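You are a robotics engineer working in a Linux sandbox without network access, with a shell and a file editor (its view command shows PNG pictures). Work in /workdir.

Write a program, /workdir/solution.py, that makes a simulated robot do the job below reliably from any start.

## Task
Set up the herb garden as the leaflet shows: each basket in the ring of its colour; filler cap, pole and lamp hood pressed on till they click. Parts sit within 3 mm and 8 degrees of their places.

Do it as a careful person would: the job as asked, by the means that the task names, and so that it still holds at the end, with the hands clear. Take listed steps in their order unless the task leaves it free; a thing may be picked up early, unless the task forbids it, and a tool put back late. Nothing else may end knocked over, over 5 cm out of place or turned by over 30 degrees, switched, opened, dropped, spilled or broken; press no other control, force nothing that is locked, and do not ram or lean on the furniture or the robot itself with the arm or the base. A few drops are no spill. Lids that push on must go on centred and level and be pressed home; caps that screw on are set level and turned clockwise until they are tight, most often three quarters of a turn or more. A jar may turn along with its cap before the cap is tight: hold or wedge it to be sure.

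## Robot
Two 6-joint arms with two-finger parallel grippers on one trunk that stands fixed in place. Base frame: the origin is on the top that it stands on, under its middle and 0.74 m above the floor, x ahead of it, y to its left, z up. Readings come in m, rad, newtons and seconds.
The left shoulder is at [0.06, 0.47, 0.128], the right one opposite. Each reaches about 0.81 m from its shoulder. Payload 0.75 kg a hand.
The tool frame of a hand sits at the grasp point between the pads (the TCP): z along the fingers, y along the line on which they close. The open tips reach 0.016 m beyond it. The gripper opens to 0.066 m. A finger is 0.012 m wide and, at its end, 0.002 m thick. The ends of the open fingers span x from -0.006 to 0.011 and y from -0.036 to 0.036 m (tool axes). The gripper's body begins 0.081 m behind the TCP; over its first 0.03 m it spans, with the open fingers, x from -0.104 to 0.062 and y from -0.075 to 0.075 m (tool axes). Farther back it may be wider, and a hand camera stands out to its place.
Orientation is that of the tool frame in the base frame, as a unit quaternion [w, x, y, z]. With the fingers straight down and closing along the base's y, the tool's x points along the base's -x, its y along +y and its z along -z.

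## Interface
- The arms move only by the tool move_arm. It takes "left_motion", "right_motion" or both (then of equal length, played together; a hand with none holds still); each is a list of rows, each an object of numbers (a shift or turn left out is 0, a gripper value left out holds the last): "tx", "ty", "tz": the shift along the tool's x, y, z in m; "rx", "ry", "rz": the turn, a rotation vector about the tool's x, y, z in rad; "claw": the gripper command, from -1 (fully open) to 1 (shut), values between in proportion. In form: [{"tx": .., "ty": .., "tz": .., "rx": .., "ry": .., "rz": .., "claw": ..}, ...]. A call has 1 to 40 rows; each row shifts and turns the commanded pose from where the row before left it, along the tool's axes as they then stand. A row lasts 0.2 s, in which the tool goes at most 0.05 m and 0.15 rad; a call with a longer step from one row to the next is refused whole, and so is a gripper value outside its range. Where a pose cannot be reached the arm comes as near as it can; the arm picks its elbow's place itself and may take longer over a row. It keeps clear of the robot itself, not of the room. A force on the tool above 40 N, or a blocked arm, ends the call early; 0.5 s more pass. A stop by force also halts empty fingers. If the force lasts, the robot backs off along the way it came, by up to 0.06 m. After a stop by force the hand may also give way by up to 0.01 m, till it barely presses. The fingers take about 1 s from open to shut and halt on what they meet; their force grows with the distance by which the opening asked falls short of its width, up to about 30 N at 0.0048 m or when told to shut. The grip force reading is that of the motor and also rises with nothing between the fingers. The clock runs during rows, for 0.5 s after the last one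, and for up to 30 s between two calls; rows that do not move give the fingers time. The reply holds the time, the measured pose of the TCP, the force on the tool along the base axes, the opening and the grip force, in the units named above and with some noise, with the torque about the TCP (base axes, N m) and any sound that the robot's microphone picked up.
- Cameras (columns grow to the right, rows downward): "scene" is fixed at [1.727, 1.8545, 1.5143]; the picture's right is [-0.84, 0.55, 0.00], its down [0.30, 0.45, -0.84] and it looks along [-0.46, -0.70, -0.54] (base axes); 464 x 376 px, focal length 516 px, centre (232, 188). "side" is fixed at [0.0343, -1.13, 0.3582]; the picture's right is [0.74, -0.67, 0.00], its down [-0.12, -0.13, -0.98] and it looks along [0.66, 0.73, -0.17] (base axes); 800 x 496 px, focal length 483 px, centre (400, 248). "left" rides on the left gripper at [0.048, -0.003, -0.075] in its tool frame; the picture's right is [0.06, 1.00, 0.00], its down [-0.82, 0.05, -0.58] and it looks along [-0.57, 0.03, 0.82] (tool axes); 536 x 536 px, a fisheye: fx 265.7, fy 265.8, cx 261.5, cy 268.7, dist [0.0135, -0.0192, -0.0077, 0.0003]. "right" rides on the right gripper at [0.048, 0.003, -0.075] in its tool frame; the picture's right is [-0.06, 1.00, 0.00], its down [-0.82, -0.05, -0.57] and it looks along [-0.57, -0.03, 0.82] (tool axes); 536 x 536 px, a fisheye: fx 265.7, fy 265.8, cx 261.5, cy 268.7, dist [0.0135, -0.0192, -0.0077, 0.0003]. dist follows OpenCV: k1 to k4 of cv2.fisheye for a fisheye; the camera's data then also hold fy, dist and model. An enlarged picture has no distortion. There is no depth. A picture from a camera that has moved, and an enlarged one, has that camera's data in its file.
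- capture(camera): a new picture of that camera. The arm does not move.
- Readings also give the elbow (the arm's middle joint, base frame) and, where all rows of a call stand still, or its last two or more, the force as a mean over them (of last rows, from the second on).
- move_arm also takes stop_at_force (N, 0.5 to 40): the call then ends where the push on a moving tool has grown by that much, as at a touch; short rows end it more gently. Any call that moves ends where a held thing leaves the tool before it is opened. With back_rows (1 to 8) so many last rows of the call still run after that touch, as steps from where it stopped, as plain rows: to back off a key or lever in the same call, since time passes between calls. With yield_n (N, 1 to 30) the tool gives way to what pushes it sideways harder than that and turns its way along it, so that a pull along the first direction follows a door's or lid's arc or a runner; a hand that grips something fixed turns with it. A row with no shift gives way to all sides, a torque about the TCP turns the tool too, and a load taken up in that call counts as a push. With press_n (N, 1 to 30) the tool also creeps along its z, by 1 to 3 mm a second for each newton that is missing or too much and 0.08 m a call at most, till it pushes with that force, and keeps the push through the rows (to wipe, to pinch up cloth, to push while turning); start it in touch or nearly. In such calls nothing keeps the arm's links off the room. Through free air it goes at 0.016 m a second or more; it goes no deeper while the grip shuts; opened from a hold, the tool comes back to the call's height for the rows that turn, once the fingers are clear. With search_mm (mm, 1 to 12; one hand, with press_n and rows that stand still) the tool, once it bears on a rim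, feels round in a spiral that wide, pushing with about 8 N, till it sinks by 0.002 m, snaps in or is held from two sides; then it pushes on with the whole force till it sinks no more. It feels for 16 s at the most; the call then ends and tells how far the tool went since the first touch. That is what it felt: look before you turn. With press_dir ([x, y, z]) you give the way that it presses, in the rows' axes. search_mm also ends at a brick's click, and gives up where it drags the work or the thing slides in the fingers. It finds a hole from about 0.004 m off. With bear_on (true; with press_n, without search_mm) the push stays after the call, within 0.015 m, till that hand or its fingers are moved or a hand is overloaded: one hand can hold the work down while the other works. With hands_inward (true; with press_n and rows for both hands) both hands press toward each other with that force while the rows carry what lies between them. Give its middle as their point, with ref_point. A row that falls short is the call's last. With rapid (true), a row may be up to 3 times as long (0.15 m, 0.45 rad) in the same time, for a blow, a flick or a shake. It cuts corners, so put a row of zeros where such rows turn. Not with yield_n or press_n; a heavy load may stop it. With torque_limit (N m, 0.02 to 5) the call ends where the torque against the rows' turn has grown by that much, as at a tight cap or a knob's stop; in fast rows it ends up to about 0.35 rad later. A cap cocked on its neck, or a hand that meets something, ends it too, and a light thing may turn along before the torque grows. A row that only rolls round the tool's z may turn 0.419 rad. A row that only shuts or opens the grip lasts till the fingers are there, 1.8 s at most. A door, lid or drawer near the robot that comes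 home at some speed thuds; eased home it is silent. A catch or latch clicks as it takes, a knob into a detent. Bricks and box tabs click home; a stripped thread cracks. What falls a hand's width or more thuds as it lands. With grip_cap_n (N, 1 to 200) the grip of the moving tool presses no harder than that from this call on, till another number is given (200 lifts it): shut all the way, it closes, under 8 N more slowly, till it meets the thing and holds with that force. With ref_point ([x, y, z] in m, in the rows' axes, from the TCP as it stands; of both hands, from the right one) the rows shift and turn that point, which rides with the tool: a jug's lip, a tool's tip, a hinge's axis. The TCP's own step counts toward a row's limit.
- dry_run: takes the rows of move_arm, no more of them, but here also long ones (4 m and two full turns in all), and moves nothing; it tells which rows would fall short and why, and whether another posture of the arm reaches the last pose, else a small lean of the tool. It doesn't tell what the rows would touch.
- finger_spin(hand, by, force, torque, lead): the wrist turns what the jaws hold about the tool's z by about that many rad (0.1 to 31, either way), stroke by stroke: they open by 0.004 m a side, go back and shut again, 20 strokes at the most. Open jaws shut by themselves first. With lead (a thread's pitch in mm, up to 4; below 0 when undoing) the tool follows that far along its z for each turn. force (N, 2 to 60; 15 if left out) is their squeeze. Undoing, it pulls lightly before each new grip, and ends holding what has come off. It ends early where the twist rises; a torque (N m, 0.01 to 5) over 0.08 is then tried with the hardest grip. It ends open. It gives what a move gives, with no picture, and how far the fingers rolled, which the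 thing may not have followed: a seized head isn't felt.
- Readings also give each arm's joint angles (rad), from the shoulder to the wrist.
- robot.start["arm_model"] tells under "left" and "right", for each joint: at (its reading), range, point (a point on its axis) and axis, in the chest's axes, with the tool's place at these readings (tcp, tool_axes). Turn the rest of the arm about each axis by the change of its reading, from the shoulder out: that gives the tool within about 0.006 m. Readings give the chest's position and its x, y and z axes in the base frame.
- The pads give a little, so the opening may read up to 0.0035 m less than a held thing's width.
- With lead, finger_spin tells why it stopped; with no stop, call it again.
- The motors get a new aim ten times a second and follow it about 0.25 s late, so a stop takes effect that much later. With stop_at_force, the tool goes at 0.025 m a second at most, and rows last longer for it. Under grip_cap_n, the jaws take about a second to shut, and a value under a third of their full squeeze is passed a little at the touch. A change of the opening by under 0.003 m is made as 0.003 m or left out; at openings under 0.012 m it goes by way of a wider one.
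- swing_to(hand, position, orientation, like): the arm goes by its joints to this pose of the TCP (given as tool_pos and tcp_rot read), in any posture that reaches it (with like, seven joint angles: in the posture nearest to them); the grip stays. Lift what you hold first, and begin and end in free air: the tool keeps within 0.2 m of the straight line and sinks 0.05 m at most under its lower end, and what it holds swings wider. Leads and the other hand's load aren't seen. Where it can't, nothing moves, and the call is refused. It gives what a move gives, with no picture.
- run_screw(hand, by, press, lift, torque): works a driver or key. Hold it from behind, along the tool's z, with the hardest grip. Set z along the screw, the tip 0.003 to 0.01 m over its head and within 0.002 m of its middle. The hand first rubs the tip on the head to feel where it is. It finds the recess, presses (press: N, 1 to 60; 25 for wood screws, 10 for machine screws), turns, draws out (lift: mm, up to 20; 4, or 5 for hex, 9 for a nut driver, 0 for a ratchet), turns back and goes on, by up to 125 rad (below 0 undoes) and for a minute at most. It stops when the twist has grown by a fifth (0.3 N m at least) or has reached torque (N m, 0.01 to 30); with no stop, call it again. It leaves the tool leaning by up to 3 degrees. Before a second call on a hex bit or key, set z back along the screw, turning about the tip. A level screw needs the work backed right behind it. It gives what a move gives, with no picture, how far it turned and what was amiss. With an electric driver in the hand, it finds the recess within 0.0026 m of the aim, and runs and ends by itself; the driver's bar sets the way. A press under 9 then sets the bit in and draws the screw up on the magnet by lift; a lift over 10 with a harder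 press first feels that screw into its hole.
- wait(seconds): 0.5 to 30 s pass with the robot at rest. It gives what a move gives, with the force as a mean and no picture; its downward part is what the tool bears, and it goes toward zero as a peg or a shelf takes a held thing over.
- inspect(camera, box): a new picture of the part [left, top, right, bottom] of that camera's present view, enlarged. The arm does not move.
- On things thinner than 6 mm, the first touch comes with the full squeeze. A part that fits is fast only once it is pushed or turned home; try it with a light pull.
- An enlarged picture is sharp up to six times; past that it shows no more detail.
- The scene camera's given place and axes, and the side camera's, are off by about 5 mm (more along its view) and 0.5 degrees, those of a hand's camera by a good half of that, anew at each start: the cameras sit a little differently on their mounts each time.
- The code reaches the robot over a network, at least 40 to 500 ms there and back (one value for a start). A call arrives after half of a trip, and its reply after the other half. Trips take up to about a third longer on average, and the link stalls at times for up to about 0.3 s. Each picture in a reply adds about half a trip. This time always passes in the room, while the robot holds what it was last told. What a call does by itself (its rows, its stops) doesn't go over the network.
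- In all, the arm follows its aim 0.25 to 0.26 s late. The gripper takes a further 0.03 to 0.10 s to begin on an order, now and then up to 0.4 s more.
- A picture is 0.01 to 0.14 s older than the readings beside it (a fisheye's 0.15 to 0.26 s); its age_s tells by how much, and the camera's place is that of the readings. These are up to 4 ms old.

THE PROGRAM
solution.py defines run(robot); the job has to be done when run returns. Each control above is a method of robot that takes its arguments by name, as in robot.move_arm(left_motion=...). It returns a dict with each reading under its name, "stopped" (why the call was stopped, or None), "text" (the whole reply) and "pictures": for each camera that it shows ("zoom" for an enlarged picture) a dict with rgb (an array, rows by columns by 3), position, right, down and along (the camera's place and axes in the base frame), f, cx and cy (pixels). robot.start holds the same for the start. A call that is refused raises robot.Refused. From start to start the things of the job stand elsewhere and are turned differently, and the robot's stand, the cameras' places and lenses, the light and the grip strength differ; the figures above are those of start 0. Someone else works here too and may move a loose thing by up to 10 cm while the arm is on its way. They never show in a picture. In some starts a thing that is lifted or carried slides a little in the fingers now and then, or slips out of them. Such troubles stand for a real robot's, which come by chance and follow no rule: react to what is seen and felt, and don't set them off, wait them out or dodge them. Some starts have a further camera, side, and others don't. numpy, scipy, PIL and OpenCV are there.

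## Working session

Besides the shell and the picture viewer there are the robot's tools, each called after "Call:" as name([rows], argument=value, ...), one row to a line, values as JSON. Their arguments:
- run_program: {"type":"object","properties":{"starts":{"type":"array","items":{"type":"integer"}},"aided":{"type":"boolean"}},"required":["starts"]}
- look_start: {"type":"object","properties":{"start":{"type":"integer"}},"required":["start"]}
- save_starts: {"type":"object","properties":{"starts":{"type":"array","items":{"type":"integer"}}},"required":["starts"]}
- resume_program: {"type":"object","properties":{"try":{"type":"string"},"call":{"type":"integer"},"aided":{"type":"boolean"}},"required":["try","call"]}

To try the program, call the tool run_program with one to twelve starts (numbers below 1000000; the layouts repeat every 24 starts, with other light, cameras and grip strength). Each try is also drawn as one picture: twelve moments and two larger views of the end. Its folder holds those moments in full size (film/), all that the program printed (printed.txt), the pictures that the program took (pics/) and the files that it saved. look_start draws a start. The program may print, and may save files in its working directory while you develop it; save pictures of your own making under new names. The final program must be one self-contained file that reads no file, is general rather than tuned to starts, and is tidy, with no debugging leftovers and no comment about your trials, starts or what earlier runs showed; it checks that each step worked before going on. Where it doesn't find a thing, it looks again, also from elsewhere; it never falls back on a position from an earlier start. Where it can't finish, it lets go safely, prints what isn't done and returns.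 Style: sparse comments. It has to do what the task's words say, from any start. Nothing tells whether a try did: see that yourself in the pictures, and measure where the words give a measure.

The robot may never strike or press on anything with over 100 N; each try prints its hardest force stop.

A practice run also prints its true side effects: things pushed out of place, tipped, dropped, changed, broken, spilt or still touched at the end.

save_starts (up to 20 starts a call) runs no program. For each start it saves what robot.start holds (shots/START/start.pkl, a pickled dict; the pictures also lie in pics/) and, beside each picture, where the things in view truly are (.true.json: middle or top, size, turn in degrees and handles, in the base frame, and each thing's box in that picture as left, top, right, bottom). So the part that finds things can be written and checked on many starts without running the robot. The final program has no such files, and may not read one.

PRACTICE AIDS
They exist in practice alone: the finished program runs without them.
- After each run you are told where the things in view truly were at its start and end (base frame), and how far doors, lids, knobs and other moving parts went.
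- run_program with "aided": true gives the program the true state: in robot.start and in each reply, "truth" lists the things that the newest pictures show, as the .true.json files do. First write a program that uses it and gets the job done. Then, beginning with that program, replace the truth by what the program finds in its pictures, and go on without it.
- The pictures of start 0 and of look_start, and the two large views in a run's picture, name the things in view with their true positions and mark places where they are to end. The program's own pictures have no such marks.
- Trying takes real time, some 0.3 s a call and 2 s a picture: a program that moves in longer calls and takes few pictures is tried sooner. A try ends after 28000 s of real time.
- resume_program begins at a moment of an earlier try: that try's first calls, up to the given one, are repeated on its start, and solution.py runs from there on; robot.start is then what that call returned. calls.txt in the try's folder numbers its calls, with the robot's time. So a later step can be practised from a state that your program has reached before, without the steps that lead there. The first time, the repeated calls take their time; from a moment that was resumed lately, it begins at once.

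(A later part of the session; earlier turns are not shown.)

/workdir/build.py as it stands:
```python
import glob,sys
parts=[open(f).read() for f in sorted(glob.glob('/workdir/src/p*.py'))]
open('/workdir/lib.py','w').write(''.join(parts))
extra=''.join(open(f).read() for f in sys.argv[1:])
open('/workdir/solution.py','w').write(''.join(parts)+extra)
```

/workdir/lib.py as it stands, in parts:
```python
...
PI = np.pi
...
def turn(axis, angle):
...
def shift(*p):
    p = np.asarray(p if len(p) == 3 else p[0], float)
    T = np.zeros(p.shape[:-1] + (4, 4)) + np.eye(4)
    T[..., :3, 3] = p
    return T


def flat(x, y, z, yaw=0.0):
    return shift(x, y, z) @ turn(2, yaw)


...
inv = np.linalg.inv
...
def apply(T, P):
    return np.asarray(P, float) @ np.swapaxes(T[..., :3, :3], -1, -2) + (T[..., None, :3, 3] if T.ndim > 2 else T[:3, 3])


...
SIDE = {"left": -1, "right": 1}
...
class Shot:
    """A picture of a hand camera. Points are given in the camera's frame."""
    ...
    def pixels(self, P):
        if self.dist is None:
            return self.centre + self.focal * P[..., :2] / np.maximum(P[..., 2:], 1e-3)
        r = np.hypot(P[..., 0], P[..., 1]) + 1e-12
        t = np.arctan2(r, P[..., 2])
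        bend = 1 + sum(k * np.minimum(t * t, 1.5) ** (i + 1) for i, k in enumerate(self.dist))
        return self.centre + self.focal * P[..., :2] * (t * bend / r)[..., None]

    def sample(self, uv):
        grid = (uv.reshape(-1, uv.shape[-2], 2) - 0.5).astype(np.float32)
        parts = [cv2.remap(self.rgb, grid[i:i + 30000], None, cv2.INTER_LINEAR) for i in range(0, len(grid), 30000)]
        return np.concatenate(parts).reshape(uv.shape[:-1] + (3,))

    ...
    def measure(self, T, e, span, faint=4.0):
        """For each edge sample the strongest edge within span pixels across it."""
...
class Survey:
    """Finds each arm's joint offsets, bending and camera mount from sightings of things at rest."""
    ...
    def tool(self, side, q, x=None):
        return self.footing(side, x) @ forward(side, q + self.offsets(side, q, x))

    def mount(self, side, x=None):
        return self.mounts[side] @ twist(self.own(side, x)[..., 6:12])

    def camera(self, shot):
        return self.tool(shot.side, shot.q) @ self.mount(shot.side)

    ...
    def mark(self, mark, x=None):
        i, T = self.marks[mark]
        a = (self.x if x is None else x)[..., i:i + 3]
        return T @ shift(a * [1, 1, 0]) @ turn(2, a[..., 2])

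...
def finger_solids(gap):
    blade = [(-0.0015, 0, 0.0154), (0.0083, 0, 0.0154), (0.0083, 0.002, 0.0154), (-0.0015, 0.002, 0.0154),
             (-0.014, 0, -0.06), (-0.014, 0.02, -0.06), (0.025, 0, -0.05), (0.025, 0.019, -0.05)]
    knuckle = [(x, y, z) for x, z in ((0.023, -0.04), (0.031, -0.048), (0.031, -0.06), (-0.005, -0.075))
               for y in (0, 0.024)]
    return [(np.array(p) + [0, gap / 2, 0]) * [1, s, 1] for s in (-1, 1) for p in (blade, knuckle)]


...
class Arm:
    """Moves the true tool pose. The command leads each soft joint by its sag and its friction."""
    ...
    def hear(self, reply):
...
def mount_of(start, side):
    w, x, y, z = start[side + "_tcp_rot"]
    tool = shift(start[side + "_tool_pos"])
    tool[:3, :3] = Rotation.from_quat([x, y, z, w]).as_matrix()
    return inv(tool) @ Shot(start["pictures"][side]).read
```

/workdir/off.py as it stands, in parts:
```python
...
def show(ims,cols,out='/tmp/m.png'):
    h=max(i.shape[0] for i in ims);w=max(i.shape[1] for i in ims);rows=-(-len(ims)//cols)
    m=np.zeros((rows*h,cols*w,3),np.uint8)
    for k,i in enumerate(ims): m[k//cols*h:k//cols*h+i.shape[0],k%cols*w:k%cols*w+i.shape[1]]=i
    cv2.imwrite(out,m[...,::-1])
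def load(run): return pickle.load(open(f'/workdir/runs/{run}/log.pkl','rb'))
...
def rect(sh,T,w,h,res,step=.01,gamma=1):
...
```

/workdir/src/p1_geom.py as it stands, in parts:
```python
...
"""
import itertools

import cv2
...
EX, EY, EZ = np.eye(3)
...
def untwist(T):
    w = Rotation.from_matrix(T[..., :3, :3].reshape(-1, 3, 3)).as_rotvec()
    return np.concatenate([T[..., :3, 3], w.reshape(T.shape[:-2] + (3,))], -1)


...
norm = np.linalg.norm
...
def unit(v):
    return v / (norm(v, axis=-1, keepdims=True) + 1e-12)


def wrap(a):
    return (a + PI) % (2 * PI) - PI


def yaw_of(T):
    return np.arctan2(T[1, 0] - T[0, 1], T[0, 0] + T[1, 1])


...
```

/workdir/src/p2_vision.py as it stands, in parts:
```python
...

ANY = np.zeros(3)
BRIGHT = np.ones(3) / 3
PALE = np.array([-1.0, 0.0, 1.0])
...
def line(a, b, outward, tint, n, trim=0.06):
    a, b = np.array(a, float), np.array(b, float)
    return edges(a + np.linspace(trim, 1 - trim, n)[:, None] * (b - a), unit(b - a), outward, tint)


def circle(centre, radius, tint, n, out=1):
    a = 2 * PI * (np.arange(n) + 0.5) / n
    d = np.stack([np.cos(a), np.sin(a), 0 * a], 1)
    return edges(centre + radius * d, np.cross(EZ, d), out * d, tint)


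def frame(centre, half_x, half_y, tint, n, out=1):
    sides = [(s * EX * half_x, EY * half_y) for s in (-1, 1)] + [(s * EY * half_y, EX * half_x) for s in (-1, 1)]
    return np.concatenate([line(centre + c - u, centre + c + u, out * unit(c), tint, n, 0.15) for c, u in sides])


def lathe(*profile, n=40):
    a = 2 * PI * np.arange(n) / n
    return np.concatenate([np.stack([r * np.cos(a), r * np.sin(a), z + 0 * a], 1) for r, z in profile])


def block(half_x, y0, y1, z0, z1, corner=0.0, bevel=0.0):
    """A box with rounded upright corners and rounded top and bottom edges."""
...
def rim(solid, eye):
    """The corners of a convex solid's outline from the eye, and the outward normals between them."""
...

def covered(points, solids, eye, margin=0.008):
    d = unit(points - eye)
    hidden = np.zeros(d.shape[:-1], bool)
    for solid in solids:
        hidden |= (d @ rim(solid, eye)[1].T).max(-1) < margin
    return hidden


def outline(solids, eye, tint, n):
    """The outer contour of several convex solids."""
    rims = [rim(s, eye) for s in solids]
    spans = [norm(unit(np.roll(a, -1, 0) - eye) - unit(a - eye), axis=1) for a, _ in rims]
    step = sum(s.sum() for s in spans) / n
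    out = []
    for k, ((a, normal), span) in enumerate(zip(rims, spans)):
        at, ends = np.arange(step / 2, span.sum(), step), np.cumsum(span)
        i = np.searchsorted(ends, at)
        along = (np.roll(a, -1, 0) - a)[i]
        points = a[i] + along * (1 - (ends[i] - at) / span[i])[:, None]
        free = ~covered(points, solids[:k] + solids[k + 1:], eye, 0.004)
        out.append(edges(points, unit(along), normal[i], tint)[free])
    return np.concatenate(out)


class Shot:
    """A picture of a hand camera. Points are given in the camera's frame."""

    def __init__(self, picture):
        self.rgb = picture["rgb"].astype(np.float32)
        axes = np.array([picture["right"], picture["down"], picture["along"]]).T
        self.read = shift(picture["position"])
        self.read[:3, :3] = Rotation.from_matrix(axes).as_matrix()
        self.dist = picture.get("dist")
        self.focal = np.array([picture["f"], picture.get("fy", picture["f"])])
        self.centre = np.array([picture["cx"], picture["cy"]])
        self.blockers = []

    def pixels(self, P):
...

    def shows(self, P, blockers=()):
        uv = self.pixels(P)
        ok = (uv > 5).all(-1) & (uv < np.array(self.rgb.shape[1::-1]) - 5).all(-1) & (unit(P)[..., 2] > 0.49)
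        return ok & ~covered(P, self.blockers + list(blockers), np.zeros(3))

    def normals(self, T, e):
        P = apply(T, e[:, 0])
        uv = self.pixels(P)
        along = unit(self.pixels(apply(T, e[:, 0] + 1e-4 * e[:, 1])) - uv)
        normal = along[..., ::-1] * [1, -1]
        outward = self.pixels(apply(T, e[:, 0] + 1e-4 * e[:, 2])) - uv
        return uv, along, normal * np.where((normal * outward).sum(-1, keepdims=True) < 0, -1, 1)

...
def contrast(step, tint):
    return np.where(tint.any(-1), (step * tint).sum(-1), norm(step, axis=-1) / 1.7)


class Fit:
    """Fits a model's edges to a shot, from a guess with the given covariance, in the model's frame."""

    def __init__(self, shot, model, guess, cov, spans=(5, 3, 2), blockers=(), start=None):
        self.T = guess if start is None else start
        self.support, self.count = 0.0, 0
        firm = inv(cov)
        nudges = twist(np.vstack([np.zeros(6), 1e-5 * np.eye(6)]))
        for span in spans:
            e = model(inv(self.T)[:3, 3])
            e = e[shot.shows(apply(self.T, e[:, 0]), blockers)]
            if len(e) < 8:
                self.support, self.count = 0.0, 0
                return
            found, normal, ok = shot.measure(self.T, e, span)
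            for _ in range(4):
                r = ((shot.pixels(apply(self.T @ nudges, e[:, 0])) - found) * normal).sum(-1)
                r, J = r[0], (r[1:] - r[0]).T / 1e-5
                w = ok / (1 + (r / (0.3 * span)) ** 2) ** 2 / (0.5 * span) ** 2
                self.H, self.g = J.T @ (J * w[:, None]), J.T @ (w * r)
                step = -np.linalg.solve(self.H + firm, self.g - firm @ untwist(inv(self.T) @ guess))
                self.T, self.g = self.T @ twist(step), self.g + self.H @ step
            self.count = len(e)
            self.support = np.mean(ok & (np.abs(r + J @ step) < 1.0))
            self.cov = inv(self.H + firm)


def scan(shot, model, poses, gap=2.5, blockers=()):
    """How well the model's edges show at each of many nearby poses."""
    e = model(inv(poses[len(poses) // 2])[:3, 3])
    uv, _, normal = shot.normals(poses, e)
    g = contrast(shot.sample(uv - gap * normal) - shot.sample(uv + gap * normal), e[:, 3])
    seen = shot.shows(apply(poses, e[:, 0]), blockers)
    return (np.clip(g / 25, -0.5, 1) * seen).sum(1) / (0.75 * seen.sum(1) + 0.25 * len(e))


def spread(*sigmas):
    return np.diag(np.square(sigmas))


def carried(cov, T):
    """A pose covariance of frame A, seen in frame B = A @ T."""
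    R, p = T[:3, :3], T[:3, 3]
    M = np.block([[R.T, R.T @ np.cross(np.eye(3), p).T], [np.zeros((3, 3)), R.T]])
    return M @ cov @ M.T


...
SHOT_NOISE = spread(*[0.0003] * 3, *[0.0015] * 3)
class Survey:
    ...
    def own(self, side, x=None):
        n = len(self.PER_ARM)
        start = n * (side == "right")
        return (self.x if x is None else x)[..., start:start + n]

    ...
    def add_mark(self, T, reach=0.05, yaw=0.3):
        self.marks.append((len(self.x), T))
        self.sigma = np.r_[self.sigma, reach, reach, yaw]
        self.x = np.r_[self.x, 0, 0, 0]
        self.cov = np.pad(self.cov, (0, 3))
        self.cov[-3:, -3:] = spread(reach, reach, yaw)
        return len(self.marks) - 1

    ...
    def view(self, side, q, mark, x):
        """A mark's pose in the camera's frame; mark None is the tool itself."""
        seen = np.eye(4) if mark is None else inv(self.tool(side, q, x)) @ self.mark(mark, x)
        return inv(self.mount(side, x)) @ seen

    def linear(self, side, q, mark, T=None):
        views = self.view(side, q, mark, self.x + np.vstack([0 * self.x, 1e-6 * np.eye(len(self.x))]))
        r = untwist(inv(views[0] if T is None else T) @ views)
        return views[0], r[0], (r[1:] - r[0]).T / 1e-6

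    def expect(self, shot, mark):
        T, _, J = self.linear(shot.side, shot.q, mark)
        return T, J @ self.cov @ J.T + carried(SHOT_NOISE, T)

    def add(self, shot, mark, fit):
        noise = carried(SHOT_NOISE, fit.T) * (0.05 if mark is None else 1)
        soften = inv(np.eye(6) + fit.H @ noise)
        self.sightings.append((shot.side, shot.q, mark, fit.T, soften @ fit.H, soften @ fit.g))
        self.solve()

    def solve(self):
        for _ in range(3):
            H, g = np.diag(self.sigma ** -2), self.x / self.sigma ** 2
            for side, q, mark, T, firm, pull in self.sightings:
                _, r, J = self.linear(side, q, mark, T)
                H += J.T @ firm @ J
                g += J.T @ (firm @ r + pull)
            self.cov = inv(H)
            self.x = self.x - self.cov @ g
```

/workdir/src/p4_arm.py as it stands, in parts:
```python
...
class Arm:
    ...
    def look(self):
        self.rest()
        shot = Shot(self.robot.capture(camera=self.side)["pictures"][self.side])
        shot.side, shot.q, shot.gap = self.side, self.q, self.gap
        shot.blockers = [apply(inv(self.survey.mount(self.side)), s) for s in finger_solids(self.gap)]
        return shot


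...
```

View /tmp/m.png

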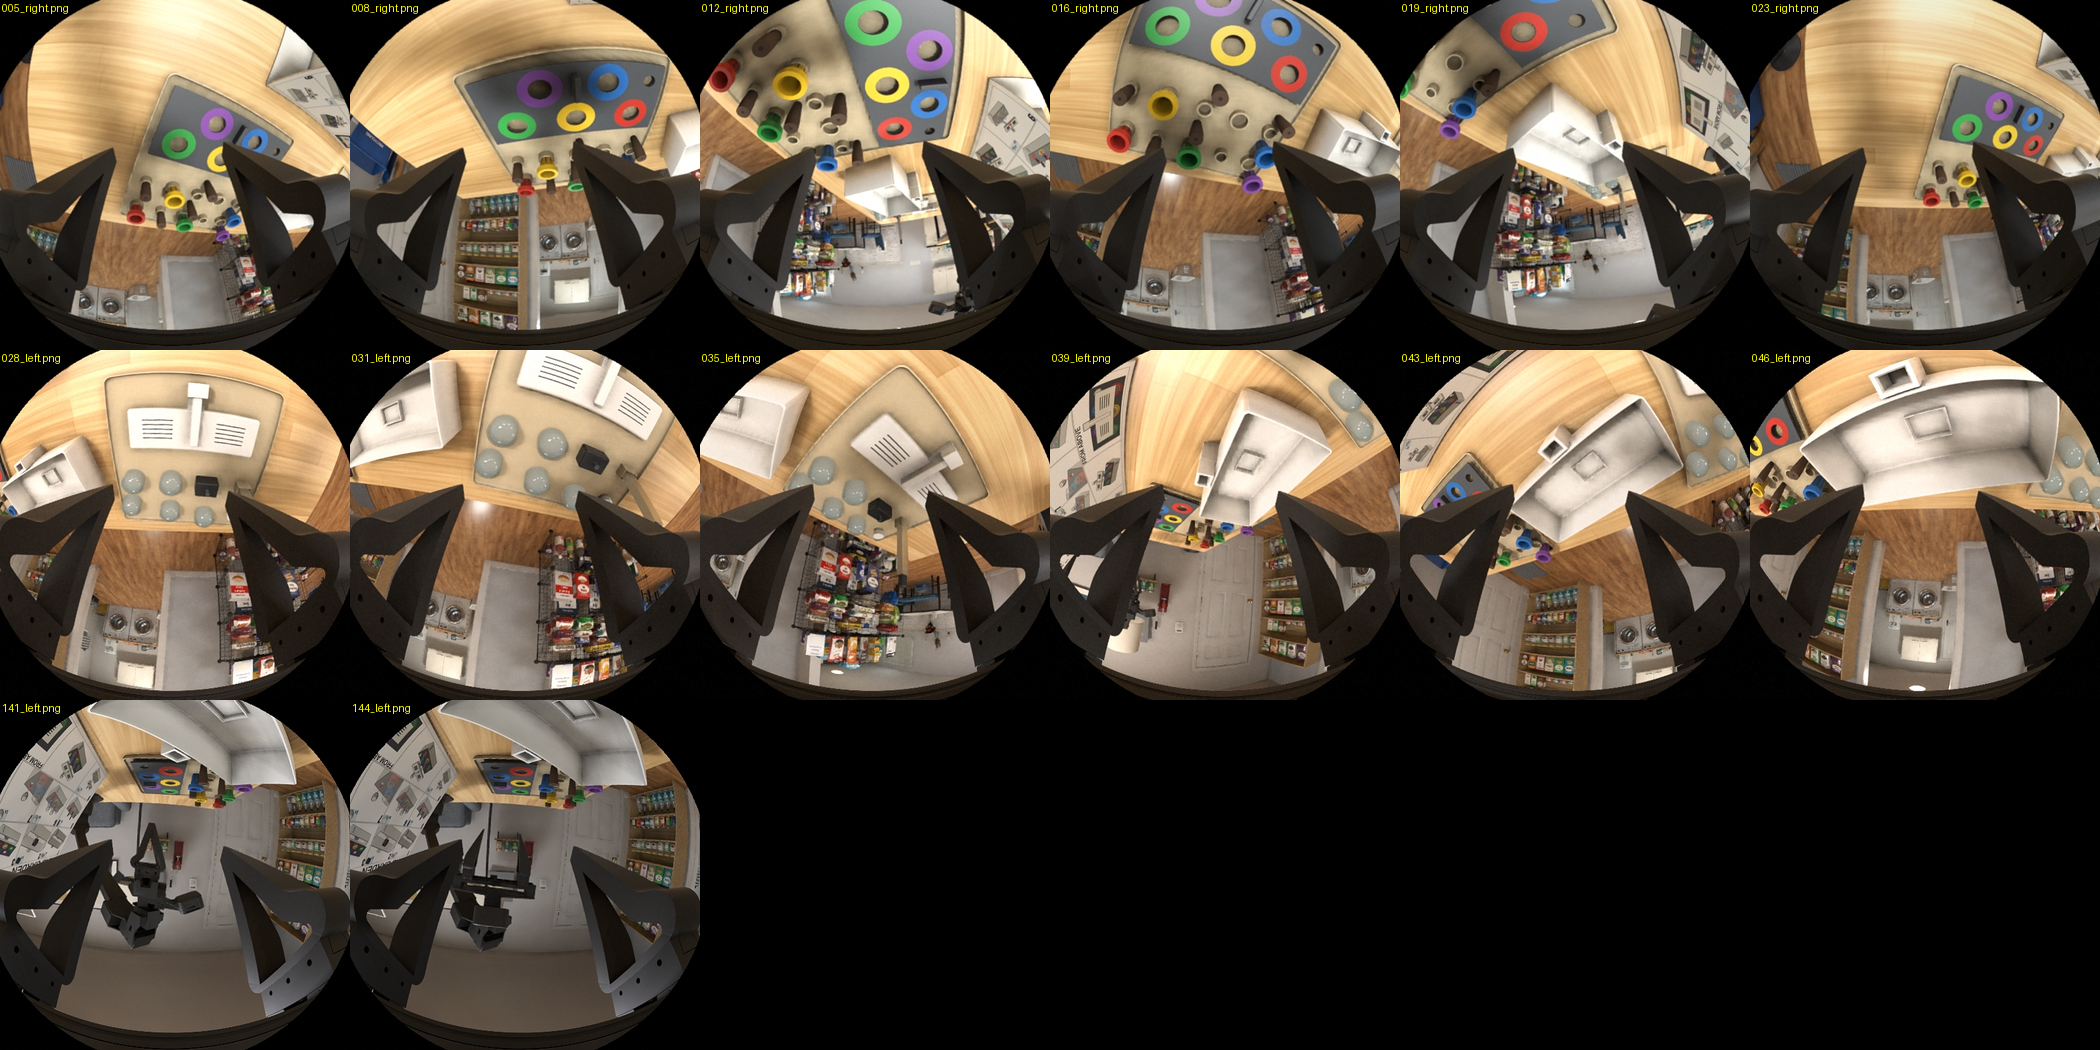

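```bash
cd /workdir && python3 build.py && cat >> off.py <<'E'
def logshots(run,sv=None):
    L=pickle.load(open(f'/workdir/runs/{run}/log.pkl','rb'))
    def dress(p): return {a:(cv2.imdecode(b,1) if a=='rgb' else b) for a,b in p.items()}
    st=dict(L[0][2]);st['pictures']={k:dress(p) for k,p in st['pictures'].items()}
    if sv is None: sv=Survey({h:mount_of(st,h) for h in SIDE})
    class R: start=st
    arms={h:Arm(R,h,sv) for h in SIDE};out=[]
    for n,(name,kw,r) in enumerate(L):
        if isinstance(r,str): continue
        if 'clock' in r:
            for a in arms.values(): a.hear(r)
        if name in('capture','inspect'):
            h=kw['camera'];s=Shot(dress(r['pictures'][h if name=='capture' else 'zoom']));a=arms[h]
            s.side,s.q,s.gap,s.n,s.truth=h,a.q,a.gap,n,r.get('truth');s.other=arms['left' if h=='right' else 'right'].q
            s.blockers=[apply(inv(sv.mount(h)),f) for f in finger_solids(s.gap)];out.append(s)
    return sv,out
E
cat > /tmp/a.py <<'E'
import sys;sys.path.insert(0,'/workdir')
from off import *
sv=pickle.load(open('sv0.pkl','rb'));sv,S=logshots('010_start0',sv)
ims=[]
for s,R in((S[-2],turn(0,-PI/2)),(S[-1],turn(0,-PI/2)@turn(1,PI/2))):
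    T=inv(sv.camera(s))@sv.tool('right',s.other)@shift(0,0,-.1)@R
    ims.append(rect(s,T,.3,.3,.0003,gamma=.5))
show(ims,2)
E
python3 /tmp/a.py
```

```text
(no output)
```

View /tmp/m.png

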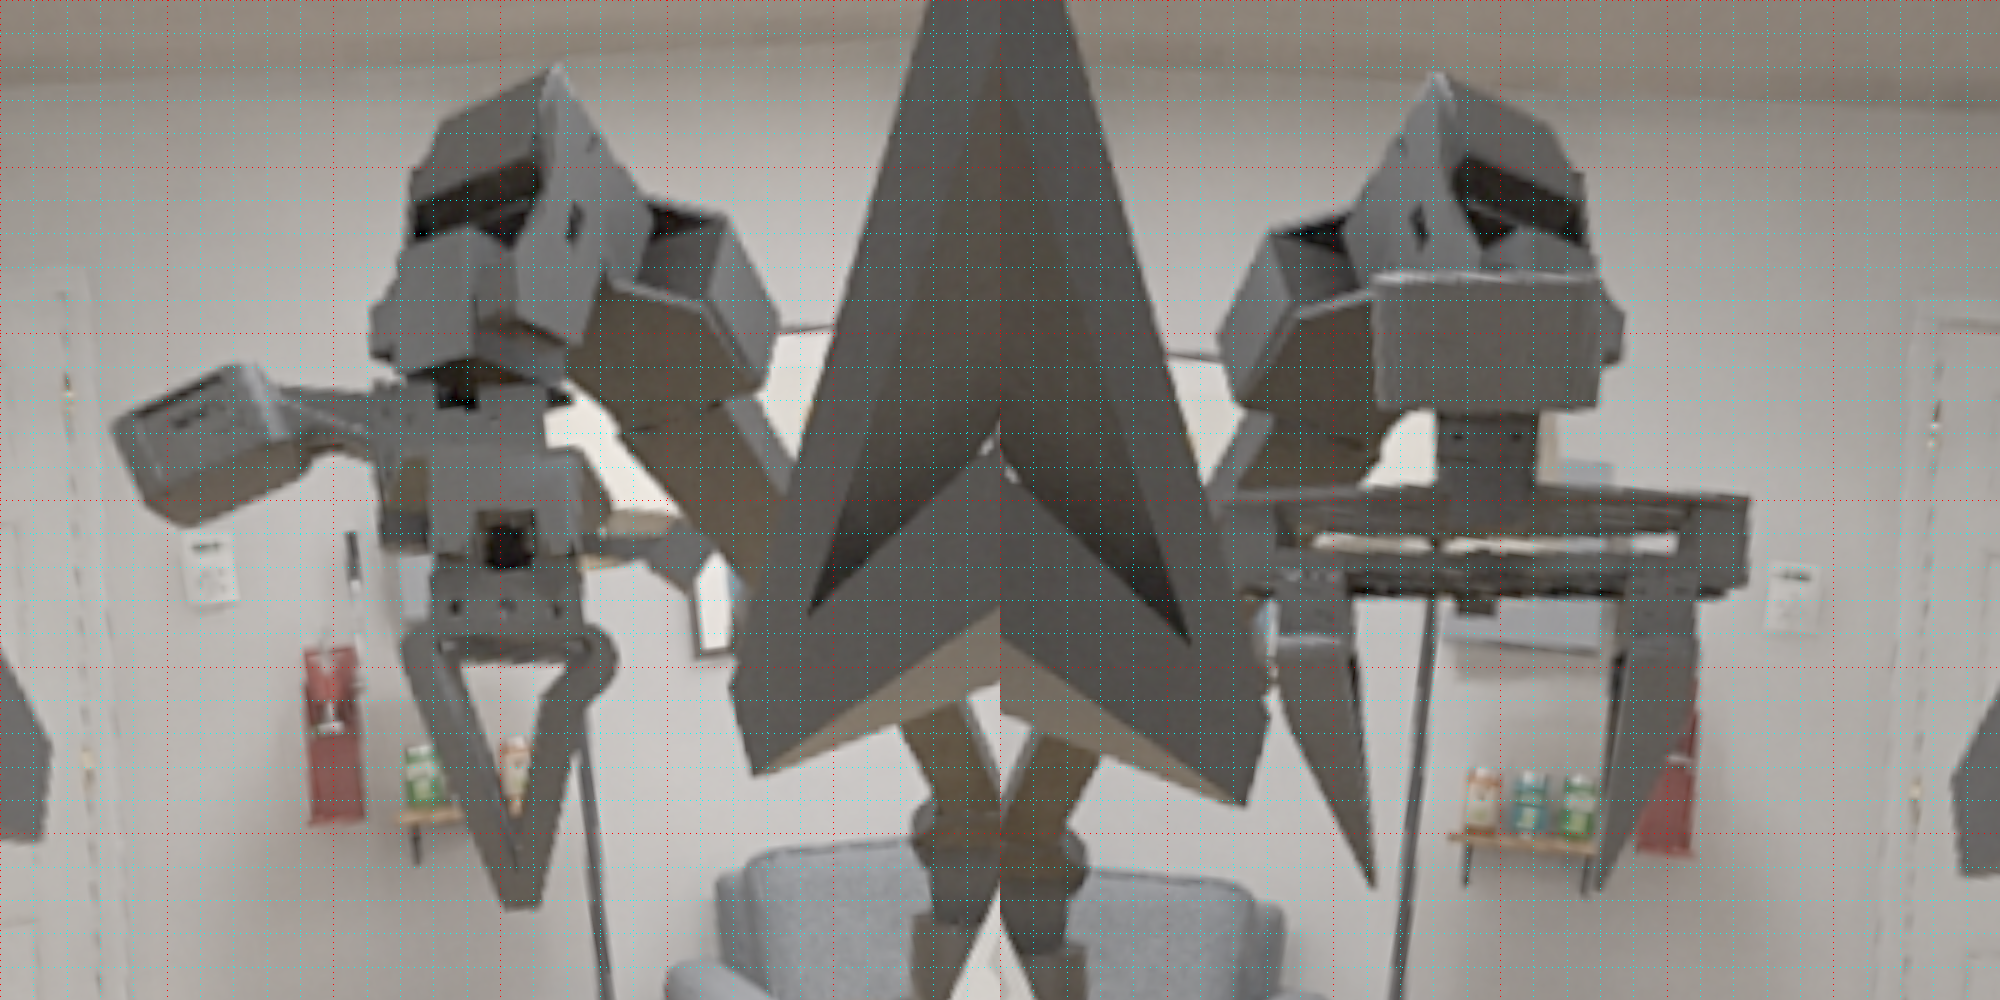

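```bash
cd /workdir
cat > /tmp/a.py <<'E'
import sys;sys.path.insert(0,'/workdir')
from m_parts import *
s=S[16];P=flat(.5003,.4585,.0045,.0856+PI)
T=inv(s.C)@P@shift(.022,0,.015)@turn(1,PI/2)@turn(2,PI/2)
im=rect(s,T,.04,.04,.0001,step=.005,gamma=.5)
z=np.arange(0,.03,.0005);y=np.linspace(-.009,.009,19)
G=np.stack(np.broadcast_arrays(.0222,y[None],z[:,None]),-1)
print(s.sample(s.pixels(apply(inv(s.C)@P,G))).mean((1,2)).round(0))
sv2,S2=logshots('010_start0',sv);s=S2[11];K=sv.mark(1)
im2=rect(s,inv(sv.camera(s))@K@shift(0,0,.011),.1,.1,.00025,step=.005)
s=S2[10];im3=rect(s,inv(sv.camera(s))@K@shift(0,.077,.075),.06,.06,.00015,step=.005)
show([im,im2,im3],3)
E
python3 /tmp/a.py
```

```text
[43. 41. 40. 39. 34. 24. 23. 23. 24. 24. 25. 26. 27. 37. 37. 38. 29. 27. 27. 27. 27. 39. 39. 40. 31. 27. 27. 27. 28. 41. 42. 43. 35. 28. 29. 29. 29. 44. 45. 46. 40. 31. 31. 32. 32. 46. 49. 49. 45.
 34. 35. 36. 36. 36. 36. 37. 42. 49. 56. 60.]
```

View /tmp/m.png

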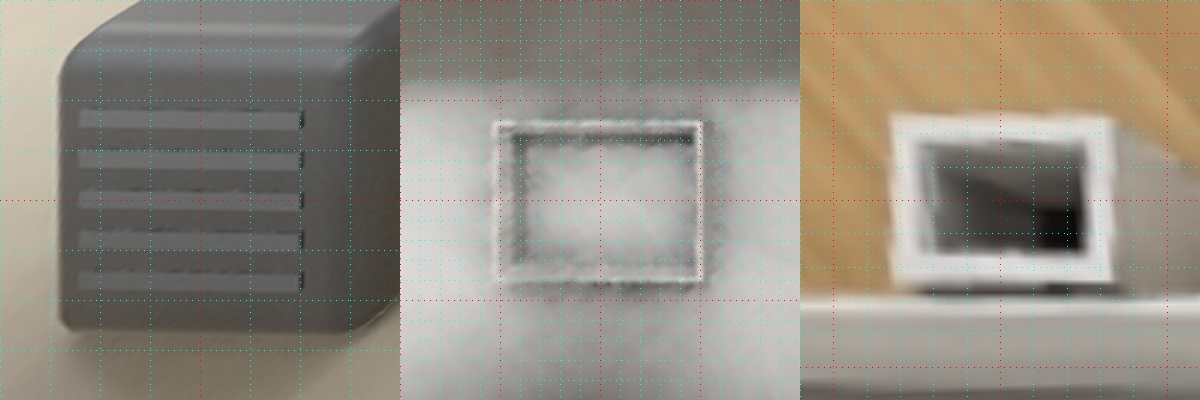

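```bash
cd /workdir && python3 - <<'E'
s=open('src/p2_vision.py').read()
a=s.index('def covered(');b=s.index('class Shot:')
s=s[:a]+'''def outline(solids, eye, tint, n):
    """The outer contour of several convex solids."""
    rims = [rim(s, eye) for s in solids]
    spans = [norm(unit(np.roll(a, -1, 0) - eye) - unit(a - eye), axis=1) for a, _ in rims]
    step = sum(s.sum() for s in spans) / n
    out = []
    for k, ((a, normal), span) in enumerate(zip(rims, spans)):
        at, ends = np.arange(step / 2, span.sum(), step), np.cumsum(span)
        i = np.minimum(np.searchsorted(ends, at), len(a) - 1)
        along = (np.roll(a, -1, 0) - a)[i]
        points = a[i] + along * (1 - (ends[i] - at) / span[i])[:, None]
        free = np.ones(len(at), bool)
        for _, other in rims[:k] + rims[k + 1:]:
            free &= (unit(points - eye) @ other.T).max(-1) > 0.004
        out.append(edges(points, unit(along), normal[i], tint)[free])
    return np.concatenate(out)


'''+s[b:]
s=s.replace('''        self.blockers = []
''','''        self.depth = np.zeros(self.rgb.shape[:2], np.float32)
        self.depth[5:-5, 5:-5] = 9

    def behind(self, solids):
        """The same shot, with what lies behind these convex solids blanked."""
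        shot = copy.copy(self)
        shot.depth = self.depth.copy()
        for solid in solids:
            if unit(solid)[:, 2].min() > 0.05:
                a = rim(solid, ZERO)[0]
                ring = a[:, None] + np.arange(0, 1, 0.2)[:, None] * (np.roll(a, -1, 0) - a)[:, None]
                ring = [self.pixels(ring.reshape(-1, 3)).astype(np.int32)]
                mask = cv2.polylines(cv2.fillPoly(np.zeros(self.depth.shape, np.uint8), ring, 1), ring, True, 1, 4)
                np.minimum(shot.depth, norm(solid, axis=1).min(), out=shot.depth, where=mask > 0)
        return shot
''')
a=s.index('    def shows(');b=s.index('    def normals(')
s=s[:a]+'''    def shows(self, P, uv=None):
        u, v = np.moveaxis(np.clip(self.pixels(P) if uv is None else uv, 0, np.array(self.depth.shape[::-1]) - 1), -1, 0)
        distance = norm(P, axis=-1)
        return (distance < self.depth[v.astype(int), u.astype(int)]) & (P[..., 2] > 0.49 * distance)

'''+s[b:]
s=s.replace('spans=(5, 3, 2), blockers=(), start=None','spans=(5, 3, 2), start=None').replace('e = e[shot.shows(apply(self.T, e[:, 0]), blockers)]','whole, e = len(e), e[shot.shows(apply(self.T, e[:, 0]))]')
s=s.replace('self.support, self.count = 0.0, 0\n        firm','self.support = self.share = 0.0\n        firm').replace('self.support, self.count = 0.0, 0','self.support = self.share = 0.0').replace('self.count = len(e)','self.share = len(e) / whole')
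a=s.index('def scan(');b=s.index('def spread(')
s=s[:a]+'''def scan(shot, model, poses, gap):
    """How well the model's edges show at each of many nearby poses."""
    e = model(inv(poses[len(poses) // 2])[:3, 3])
    inner, outer = (apply(poses, e[:, 0] + s * gap * unit(e[:, 2])) for s in (-1, 1))
    uv = shot.pixels(inner)
    g = contrast(shot.sample(uv) - shot.sample(shot.pixels(outer)), e[:, 3])
    seen = shot.shows(inner, uv)
    return (np.clip(g / 25, -0.5, 1) * seen).sum(1) / (0.6 * seen.sum(1) + 0.4 * len(e))


def grid(*axes):
    return np.stack(np.meshgrid(*axes, indexing="ij"), -1).reshape(-1, len(axes))


'''+s[b:]
a=s.index('    def linear(');
s=s[:a]+'''    def linear(self, side, q, mark, T=None):
        used = self.own(side, np.arange(len(self.x)))
        if mark is not None:
            used = np.r_[used, self.marks[mark][0] + np.arange(3)]
        x = np.tile(self.x, (len(used) + 1, 1))
        x[1 + np.arange(len(used)), used] += 1e-6
        views = self.view(side, q, mark, x)
        r = untwist(inv(views[0] if T is None else T) @ views)
        return views[0], r[0], (r[1:] - r[0]).T / 1e-6, used

    def expect(self, shot, mark):
        T, _, J, used = self.linear(shot.side, shot.q, mark)
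        return T, J @ self.cov[np.ix_(used, used)] @ J.T + carried(SHOT_NOISE, T)

    def add(self, shot, mark, fit):
        noise = carried(SHOT_NOISE, fit.T) * (0.05 if mark is None else 1)
        soften = inv(np.eye(6) + fit.H @ noise)
        self.sightings.append((shot.side, shot.q, mark, fit.T, soften @ fit.H, soften @ fit.g))
        for _ in range(3 if len(self.sightings) < 16 else 1):
            H, g = np.diag(self.sigma ** -2), self.x / self.sigma ** 2
            for side, q, seen, T, firm, pull in self.sightings:
                _, r, J, used = self.linear(side, q, seen, T)
                H[np.ix_(used, used)] += J.T @ firm @ J
                g[used] += J.T @ (firm @ r + pull)
            self.cov = inv(H)
            self.x = self.x - self.cov @ g
'''
s=s.replace('ANY = np.zeros(3)','ANY = ZERO = np.zeros(3)')
open('src/p2_vision.py','w').write(s)
s=open('src/p1_geom.py').read()
s=s.replace('import itertools\n','import copy\nimport itertools\n')
open('src/p1_geom.py','w').write(s)
s=open('src/p4_arm.py').read()
s=s.replace('''        shot.blockers = [apply(inv(self.survey.mount(self.side)), s) for s in finger_solids(self.gap)]
        return shot''','''        return shot''')
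open('src/p4_arm.py','w').write(s)
s=open('off.py').read()
s=s.replace("            s.blockers=[apply(inv(sv.mount(h)),f) for f in finger_solids(s.gap)];out.append(s)","            out.append(s)")
s+='''def fing(s,sv): return s.behind([apply(inv(sv.mount(s.side)),f) for f in finger_solids(s.gap)])
'''
open('off.py','w').write(s)
E
cat > src/p3_models.py <<'E'


# ---------------------------------------------------------------- the parts

TRAY = 0.004
HUES = {"green": (-0.6, 1, -0.4), "yellow": (0.5, 0.5, -1), "red": (1, -0.5, -0.5),
        "purple": (0.45, -1, 0.55), "blue": (-1, 0, 1)}
RINGS = {"green": (-0.09, -0.0283, 0), "yellow": (0, -0.0283, 0), "red": (0.09, -0.0283, 0),
         "purple": (-0.045, 0.0298, 0), "blue": (0.045, 0.0298, 0)}
FILLER = np.array([0.11, 0.034, 0])
SOCKET = np.array([0, 0.077, 0.075])


class Shape:
    """Convex solids give the outline, and details add further edges. turns is the symmetry; 0 means round."""

    def __init__(self, solids, tint, samples, details=(), turns=0, bulk=None, rest=TRAY):
        self.solids, self.tint, self.samples, self.turns, self.rest = solids, tint, samples, turns, rest
        self.details = list(details)
        self.bulk = bulk or solids
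        self.size = max(norm(s[:, :2], axis=1).max() for s in solids)

    def edges(self, eye):
        contour = [outline(self.solids, eye, self.tint, self.samples)] if self.samples else []
        return np.concatenate(contour + self.details)

    def rough(self, eye):
        return outline(self.solids, eye, self.tint, 48) if self.samples else self.edges(eye)[::5]


def basket_shape(colour):
    return Shape([lathe((0.02, 0.034), (0.02, 0.044)), lathe((0.0104, 0), (0.015, 0.034))], HUES[colour], 110,
                 [circle((0, 0, 0.044), 0.014, BRIGHT, 30, -1)])


def deck_shape():
    details = [circle(FILLER, 0.0097, ANY, 12)]
    for colour, at in RINGS.items():
        details += [circle(at, 0.0291, HUES[colour], 36), circle(at, 0.0153, HUES[colour], 18, -1)]
    return Shape([block(0.135, -0.0625, 0.0625, -0.004, 0), block(0.003, 0.012, 0.048, 0, 0.016)], ANY, 0, details, 1,
                 rest=TRAY + 0.012)


def hood_shape():
    slits = [line((s * 0.035, y + t * 0.001, 0.014), (s * 0.085, y + t * 0.001, 0.014), t * EY, -BRIGHT, 3, 0.15)
             for s in (-1, 1) for y in -0.07 + 0.008 * np.arange(-2, 3) for t in (-1, 1)]
    return Shape([block(0.1095, -0.1065, -0.0335, 0, 0.014, 0.004, 0.003), block(0.0145, -0.0115, 0.0115, 0, 0.03),
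                  block(0.006, -0.095, -0.0115, 0.002, 0.028)], PALE, 200, slits, 1)


def tank_shape():
    socket = block(0.0165, 0.0645, 0.0895, 0, 0.075)
    walls = [block(0.135, y - 0.002, y + 0.002, 0, 0.075) for y in (-0.0605, 0.0605)]
    ends = [block(0.002, -0.0625, 0.0625, 0, 0.075) + x * EX for x in (-0.133, 0.133)]
    return Shape([block(0.135, -0.0625, 0.0625, 0, 0.075, 0.007), socket], PALE, 200,
                 [frame(SOCKET, 0.0125, 0.0085, -BRIGHT, 5)], 1, walls + ends + [socket], rest=0)


def pole_shape():
    tenon = np.concatenate([block(0.008, -0.005, 0.005, 0.137, 0.159), block(0.006, -0.003, 0.003, 0.159, 0.162)])
    return Shape([block(0.011, -0.007, 0.007, 0, 0.137), tenon], ANY, 160, turns=2)


TANK, DECK, HOOD, POLE = tank_shape(), deck_shape(), hood_shape(), pole_shape()
BASKETS = {colour: basket_shape(colour) for colour in HUES}
PUMP = Shape([block(0.022, -0.016, 0.016, 0, 0.03, 0.0025, 0.0025), lathe((0.004, 0.03), (0.004, 0.042), n=12)],
             -BRIGHT, 100, turns=2)
CONE = Shape([lathe((0.007, 0), (0.0105, 0.034), (0.0105, 0.05))], -BRIGHT, 90)
DOME = Shape([lathe((0.023, 0), (0.023, 0.0245), (0.0155, 0.0325), (0.006, 0.0342))], 1.5 * PALE, 90)
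CAP = Shape([lathe((0.014, 0.008), (0.014, 0.02), (0.012, 0.022))], PALE, 80)


def finger_edges(gap):
    e = []
    for s in (-1, 1):
        y = s * gap / 2
        e += [line((-0.0015, y, 0.0154), (-0.0124, y, -0.05), (-1, -s, 0), -BRIGHT, 24, 0.03),
              line((-0.0015, y, 0.0154), (0.0083, y, 0.0154), (0, -s, 1), -BRIGHT, 10, 0.15),
              line((0.0083, y + s * 0.0018, 0.0154), (0.0174, y + s * 0.0105, -0.02), (1, s, 0), -BRIGHT, 20, 0.05)]
    return np.concatenate(e)


def finger_solids(gap):
    blade = [(-0.0015, 0, 0.0154), (0.0083, 0, 0.0154), (0.0083, 0.002, 0.0154), (-0.0015, 0.002, 0.0154),
             (-0.014, 0, -0.06), (-0.014, 0.02, -0.06), (0.025, 0, -0.05), (0.025, 0.019, -0.05)]
    knuckle = [(x, y, z) for x, z in ((0.023, -0.04), (0.031, -0.048), (0.031, -0.06), (-0.005, -0.075))
               for y in (0, 0.024)]
    return [(np.array(p) + [0, gap / 2, 0]) * [1, s, 1] for s in (-1, 1) for p in (blade, knuckle)]


def search(shot, camera, shape, centre, half, z, yaws=None):
    """Likely level poses of a shape within a rectangle, best first."""
    step = min(0.008, max(0.003, shape.size / 10))
    if yaws is None:
        yaws = np.arange(0, 2 * PI / shape.turns, min(0.4, 1.8 * step / shape.size)) if shape.turns else [0]
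    cells = np.c_[grid(*[step * np.arange(-5, 6)] * 2), np.zeros(121)]
    found = []
    for tile in grid(*[11 * step * (np.arange(n) - (n - 1) / 2) for n in np.ceil(2 * np.array(half) / (11 * step))]):
        at = cells + np.r_[centre[:2] + tile, z]
        if not shot.shows(apply(inv(camera), at + shape.solids[0].mean(0)[2] * EZ)).any():
            continue
        for yaw in yaws:
            poses = shift(at) @ turn(2, yaw if shape.turns else np.arctan2(*(at - camera[:3, 3])[:, 1::-1].T))
            score = scan(shot, shape.rough, inv(camera) @ poses, 0.8 * step)
            found.append((score.max(), poses[score.argmax()]))
    best = []
    for score, T in sorted(found, key=lambda f: -f[0]):
        if score > 0.2 and not any(alike(shape, T, other, 3 * step) for _, other in best):
            best.append((score, T))
    return best


def alike(shape, A, B, tolerance):
    twisted = abs(wrap(shape.turns * (yaw_of(A) - yaw_of(B)))) / max(shape.turns, 1)
    return norm((A - B)[:3, 3]) < tolerance and twisted * shape.size < tolerance
E
python3 build.py; cat > t_det.py <<'E'
from off import *
import time,sys
def fingers(sv,s):
    T,cov=sv.expect(s,None);m=lambda eye:finger_edges(s.gap)
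    P=T@shift(grid(*[np.linspace(-.006,.006,13)]*3));f=Fit(s,m,T,cov,(6,4,3,2),P[scan(s,m,P,.001).argmax()]);sv.add(s,None,f);return f
def sight(sv,s,mark,shape):
    s=fing(s,sv);T,cov=sv.expect(s,mark);sd=np.sqrt(cov[0,0]+cov[1,1]);start=None
    if sd>.003:
        g=np.linspace(-1,1,15)*min(3*sd,.04);P=T@shift(grid(g,g,[0]));start=P[scan(s,shape.rough,P,max(.003,g[1]-g[0])).argmax()]
        start=Fit(s,shape.rough if shape is HOOD else shape.edges,T,cov,(16,10,6,4),start).T
    return Fit(s,shape.edges,T,cov,(4,3,2),start),T
def first(sv,s,shape,c,h):
    t0=time.time();b=search(fing(s,sv),sv.camera(s),shape,np.array(c),h,shape.rest);best=None
    for sc,T in b[:4]:
        m=sv.add_mark(T,.01,.1);f,_=sight(sv,s,m,shape)
        if best is None or f.support>best[0].support: best=f,m
    print('  first',[round(x[0],2) for x in b[:4]],round(best[0].support,2),round(time.time()-t0,1));sv.add(s,best[1],best[0]);return best[1]
if __name__=='__main__':
  for k in map(int,sys.argv[1:]):
    sv,S=logshots(f'010_start{k}');print('start',k,[round(fingers(sv,s).support,2) for s in(S[0],S[6],S[5],S[10])])
    d=first(sv,S[0],DECK,(.42,-.22),(.1,.12));h=first(sv,S[6],HOOD,(.38,.42),(.1,.12));out=[]
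    def go(L):
        out=[]
        for i,m,sh in L:
            f,T=sight(sv,S[i],m,sh);out.append('%.2f/%.2f/%.1f'%(f.support,f.share,norm((f.T-T)[:3,3])*1e3))
            if f.support>.5 and f.share>.3: sv.add(S[i],m,f)
        print('  ',*out)
    go([(i,d,DECK) for i in(1,2,3,5)]+[(i,h,HOOD) for i in(8,7)])
    t=first(sv,S[10],TANK,(.5,.1),(.12,.12))
    go([(i,t,TANK) for i in(9,11,7,4,2)])
    tr={x['name']:x for s in S for x in s.truth}
    K=sv.mark(t)@shift(0,.0135,0);print('   tank',((K[:2,3]-tr['herb garden tank']['centre'][:2])*1e3).round(1),round(np.degrees(yaw_of(K))-tr['herb garden tank']['yaw'],1),'deck',((sv.mark(d)[:2,3]-tr['grow deck']['centre'][:2])*1e3).round(1))
    sv.found=(d,h,t);pickle.dump(sv,open(f'/tmp/sv{k}.pkl','wb'))
E
python3 t_det.py 0 2 3 4 5 6 7 8
```

```text
start 0 [np.float64(1.0), np.float64(0.97), np.float64(0.99), np.float64(0.93)]
  first [np.float64(0.65), np.float64(0.47), np.float64(0.4), np.float64(0.4)] 0.99 1.0
  first [np.float64(0.97), np.float64(0.66), np.float64(0.64), np.float64(0.51)] 0.83 1.1
   1.00/1.00/6.2 1.00/0.96/1.7 1.00/0.71/0.7 1.00/0.92/1.1 0.87/0.93/9.8 0.93/0.73/0.7
  first [np.float64(0.97), np.float64(0.78), np.float64(0.51), np.float64(0.49)] 0.99 1.0
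   0.59/0.93/0.8 1.00/0.69/0.6 0.23/0.41/0.6 0.68/0.88/30.5 0.59/0.92/2.0
   tank [ 0.9 -1.2] 0.0 deck [ 0.2 -3.3]
start 2 [np.float64(0.98), np.float64(0.98), np.float64(0.99), np.float64(0.99)]
  first [np.float64(0.86), np.float64(0.45), np.float64(0.44), np.float64(0.43)] 1.0 1.1
  first [np.float64(0.97), np.float64(0.72), np.float64(0.6), np.float64(0.58)] 0.92 1.2
   1.00/1.00/7.4 1.00/0.98/1.1 1.00/0.80/0.8 1.00/1.00/0.1 0.65/1.00/6.7 0.57/0.63/1.0
  first [np.float64(0.97), np.float64(0.79), np.float64(0.53), np.float64(0.52)] 0.91 1.0
   0.37/0.87/2.2 0.65/0.66/0.9 0.55/0.46/1.7 0.57/0.93/8.2 0.71/0.78/0.5
   tank [4.3 5.2] 0.8 deck [5.2 2.4]
start 3 [np.float64(0.94), np.float64(0.96), np.float64(0.98), np.float64(0.99)]
  first [np.float64(0.82), np.float64(0.51), np.float64(0.48), np.float64(0.45)] 0.99 1.0
  first [np.float64(0.89), np.float64(0.72), np.float64(0.63), np.float64(0.53)] 0.86 1.2
   1.00/1.00/4.7 1.00/0.99/0.9 1.00/0.87/0.6 1.00/0.95/0.2 0.83/0.97/10.2 0.59/0.79/3.3
  first [np.float64(0.91), np.float64(0.8), np.float64(0.54), np.float64(0.52)] 0.99 1.0
   0.59/0.92/1.2 0.96/0.72/3.2 0.57/0.54/1.3 0.74/0.87/13.0 0.77/0.83/0.8
   tank [3.2 1.9] 0.1 deck [ 0.1 -1.4]
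start 4 [np.float64(0.97), np.float64(0.96), np.float64(0.98), np.float64(0.96)]
  first [np.float64(0.83), np.float64(0.55), np.float64(0.52), np.float64(0.47)] 1.0 1.1
  first [np.float64(0.94), np.float64(0.69), np.float64(0.58), np.float64(0.54)] 0.77 1.3
   1.00/1.00/10.8 1.00/0.98/1.7 1.00/0.88/0.4 1.00/0.98/0.9 0.86/0.84/5.3 0.61/0.72/1.3
  first [np.float64(0.83), np.float64(0.67), np.float64(0.52), np.float64(0.47)] 0.84 1.1
   0.70/0.96/1.1 0.71/0.84/1.0 0.90/0.42/0.3 0.77/0.84/18.1 0.75/1.00/0.5
   tank [ 2.  -1.1] -0.3 deck [-3.  -2.1]
start 5 [np.float64(1.0), np.float64(0.98), np.float64(0.99), np.float64(0.99)]
  first [np.float64(0.66), np.float64(0.44), np.float64(0.43), np.float64(0.42)] 1.0 1.0
  first [np.float64(0.95), np.float64(0.71), np.float64(0.6), np.float64(0.6)] 0.69 1.2
   1.00/1.00/4.7 1.00/0.95/1.0 1.00/0.68/0.6 1.00/0.93/0.8 0.85/0.99/2.5 0.52/0.77/4.3
  first [np.float64(0.79), np.float64(0.71), np.float64(0.64), np.float64(0.55)] 0.72 1.0
   0.52/0.89/2.4 0.50/0.63/1.4 0.58/0.38/2.0 0.82/0.86/24.6 0.74/0.78/0.2
   tank [-2.3 -1.4] -0.5 deck [-2.7 -4.1]
start 6 [np.float64(0.96), np.float64(0.98), np.float64(0.97), np.float64(0.98)]
  first [np.float64(0.81), np.float64(0.53), np.float64(0.47), np.float64(0.47)] 1.0 1.1
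  first [np.float64(0.91), np.float64(0.76), np.float64(0.58), np.float64(0.51)] 0.86 1.2
   1.00/1.00/4.1 1.00/0.93/1.3 1.00/0.66/0.5 0.99/0.88/0.3 0.68/1.00/6.8 0.75/0.53/0.7
  first [np.float64(0.93), np.float64(0.79), np.float64(0.57), np.float64(0.56)] 0.69 1.0
   0.25/0.74/1.3 0.90/0.66/0.8 0.26/0.41/1.6 0.78/0.85/14.4 0.65/1.00/1.5
   tank [-2.9  6.8] 0.5 deck [-1.8  2.7]
start 7 [np.float64(1.0), np.float64(1.0), np.float64(1.0), np.float64(0.99)]
  first [np.float64(0.84), np.float64(0.46), np.float64(0.45), np.float64(0.44)] 1.0 1.1
  first [np.float64(0.95), np.float64(0.71), np.float64(0.6), np.float64(0.59)] 0.94 1.2
   1.00/1.00/7.3 1.00/0.95/2.0 1.00/0.67/0.7 1.00/0.99/1.0 0.91/1.00/3.3 0.64/0.64/3.7
  first [np.float64(0.87), np.float64(0.72), np.float64(0.56), np.float64(0.54)] 0.75 1.0
   0.83/0.85/0.5 0.88/0.70/1.0 0.90/0.42/1.3 0.70/0.94/12.8 0.78/0.75/0.4
   tank [1.6 2. ] -0.5 deck [ 1.9 -0.2]
start 8 [np.float64(0.95), np.float64(1.0), np.float64(0.99), np.float64(0.99)]
  first [np.float64(0.71), np.float64(0.48), np.float64(0.46), np.float64(0.46)] 0.99 1.0
  first [np.float64(0.99), np.float64(0.71), np.float64(0.55), np.float64(0.53)] 0.93 1.2
   1.00/1.00/11.0 1.00/0.96/2.3 1.00/0.85/1.1 0.99/0.73/0.9 0.89/1.00/4.1 0.84/0.55/0.4
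  first [np.float64(0.87), np.float64(0.73), np.float64(0.64), np.float64(0.63)] 0.7 1.1
   0.78/0.88/1.9 0.73/0.71/1.1 0.86/0.34/0.1 0.60/0.93/12.0 0.69/1.00/2.1
   tank [-3.1 -4.3] -1.0 deck [-6.3 -4.2]
```

```bash
cd /workdir && cat >> off.py <<'E'
def crop(sh,T,model,size=536,pad=20,span=3,gamma=1):
    "enlarged view of a fit: green ok, red off by >1px, blue no edge; picture turned upright"
    e=model(inv(T)[:3,3]);e=e[sh.shows(apply(T,e[:,0]))]
    if len(e)==0: return np.zeros((size,size,3),np.uint8)
    uv=sh.pixels(apply(T,e[:,0]));f,n,ok=sh.measure(T,e,span);r=((f-uv)*n).sum(1)
    c=(uv.min(0)+uv.max(0))/2;w=(uv.max(0)-uv.min(0)).max()+2*pad;k=size/w
    M=np.array([[-k,0,size/2+k*(c[0]-.5)-.5],[0,-k,size/2+k*(c[1]-.5)-.5]])
    im=cv2.warpAffine((255*(np.clip(sh.rgb,0,255)/255)**gamma).astype(np.uint8),M,(size,size),flags=cv2.INTER_CUBIC)
    for u,o,x in zip(uv,ok,r):
        p=size/2-k*(u-c)-.5;cv2.circle(im,(int(p[0]*16),int(p[1]*16)),22,(0,0,255) if not o else (0,255,0) if abs(x)<1 else (255,0,0),-1,cv2.LINE_AA,4)
    return im
E
cat > /tmp/a.py <<'E'
import sys;sys.path.insert(0,'/workdir')
from t_det import *
ims=[]
for k,i,w in((6,9,2),(6,10,2),(6,11,2),(5,11,2),(5,10,2),(5,7,1),(5,6,1),(2,8,1)):
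    sv=pickle.load(open(f'/tmp/sv{k}.pkl','rb'));sv,S=logshots(f'010_start{k}',sv);sh=(DECK,HOOD,TANK)[w]
    f,T=sight(sv,S[i],sv.found[w],sh);ims.append(crop(fing(S[i],sv),f.T,sh.edges,500))
show(ims,4)
E
python3 /tmp/a.py
```

```text
(no output)
```

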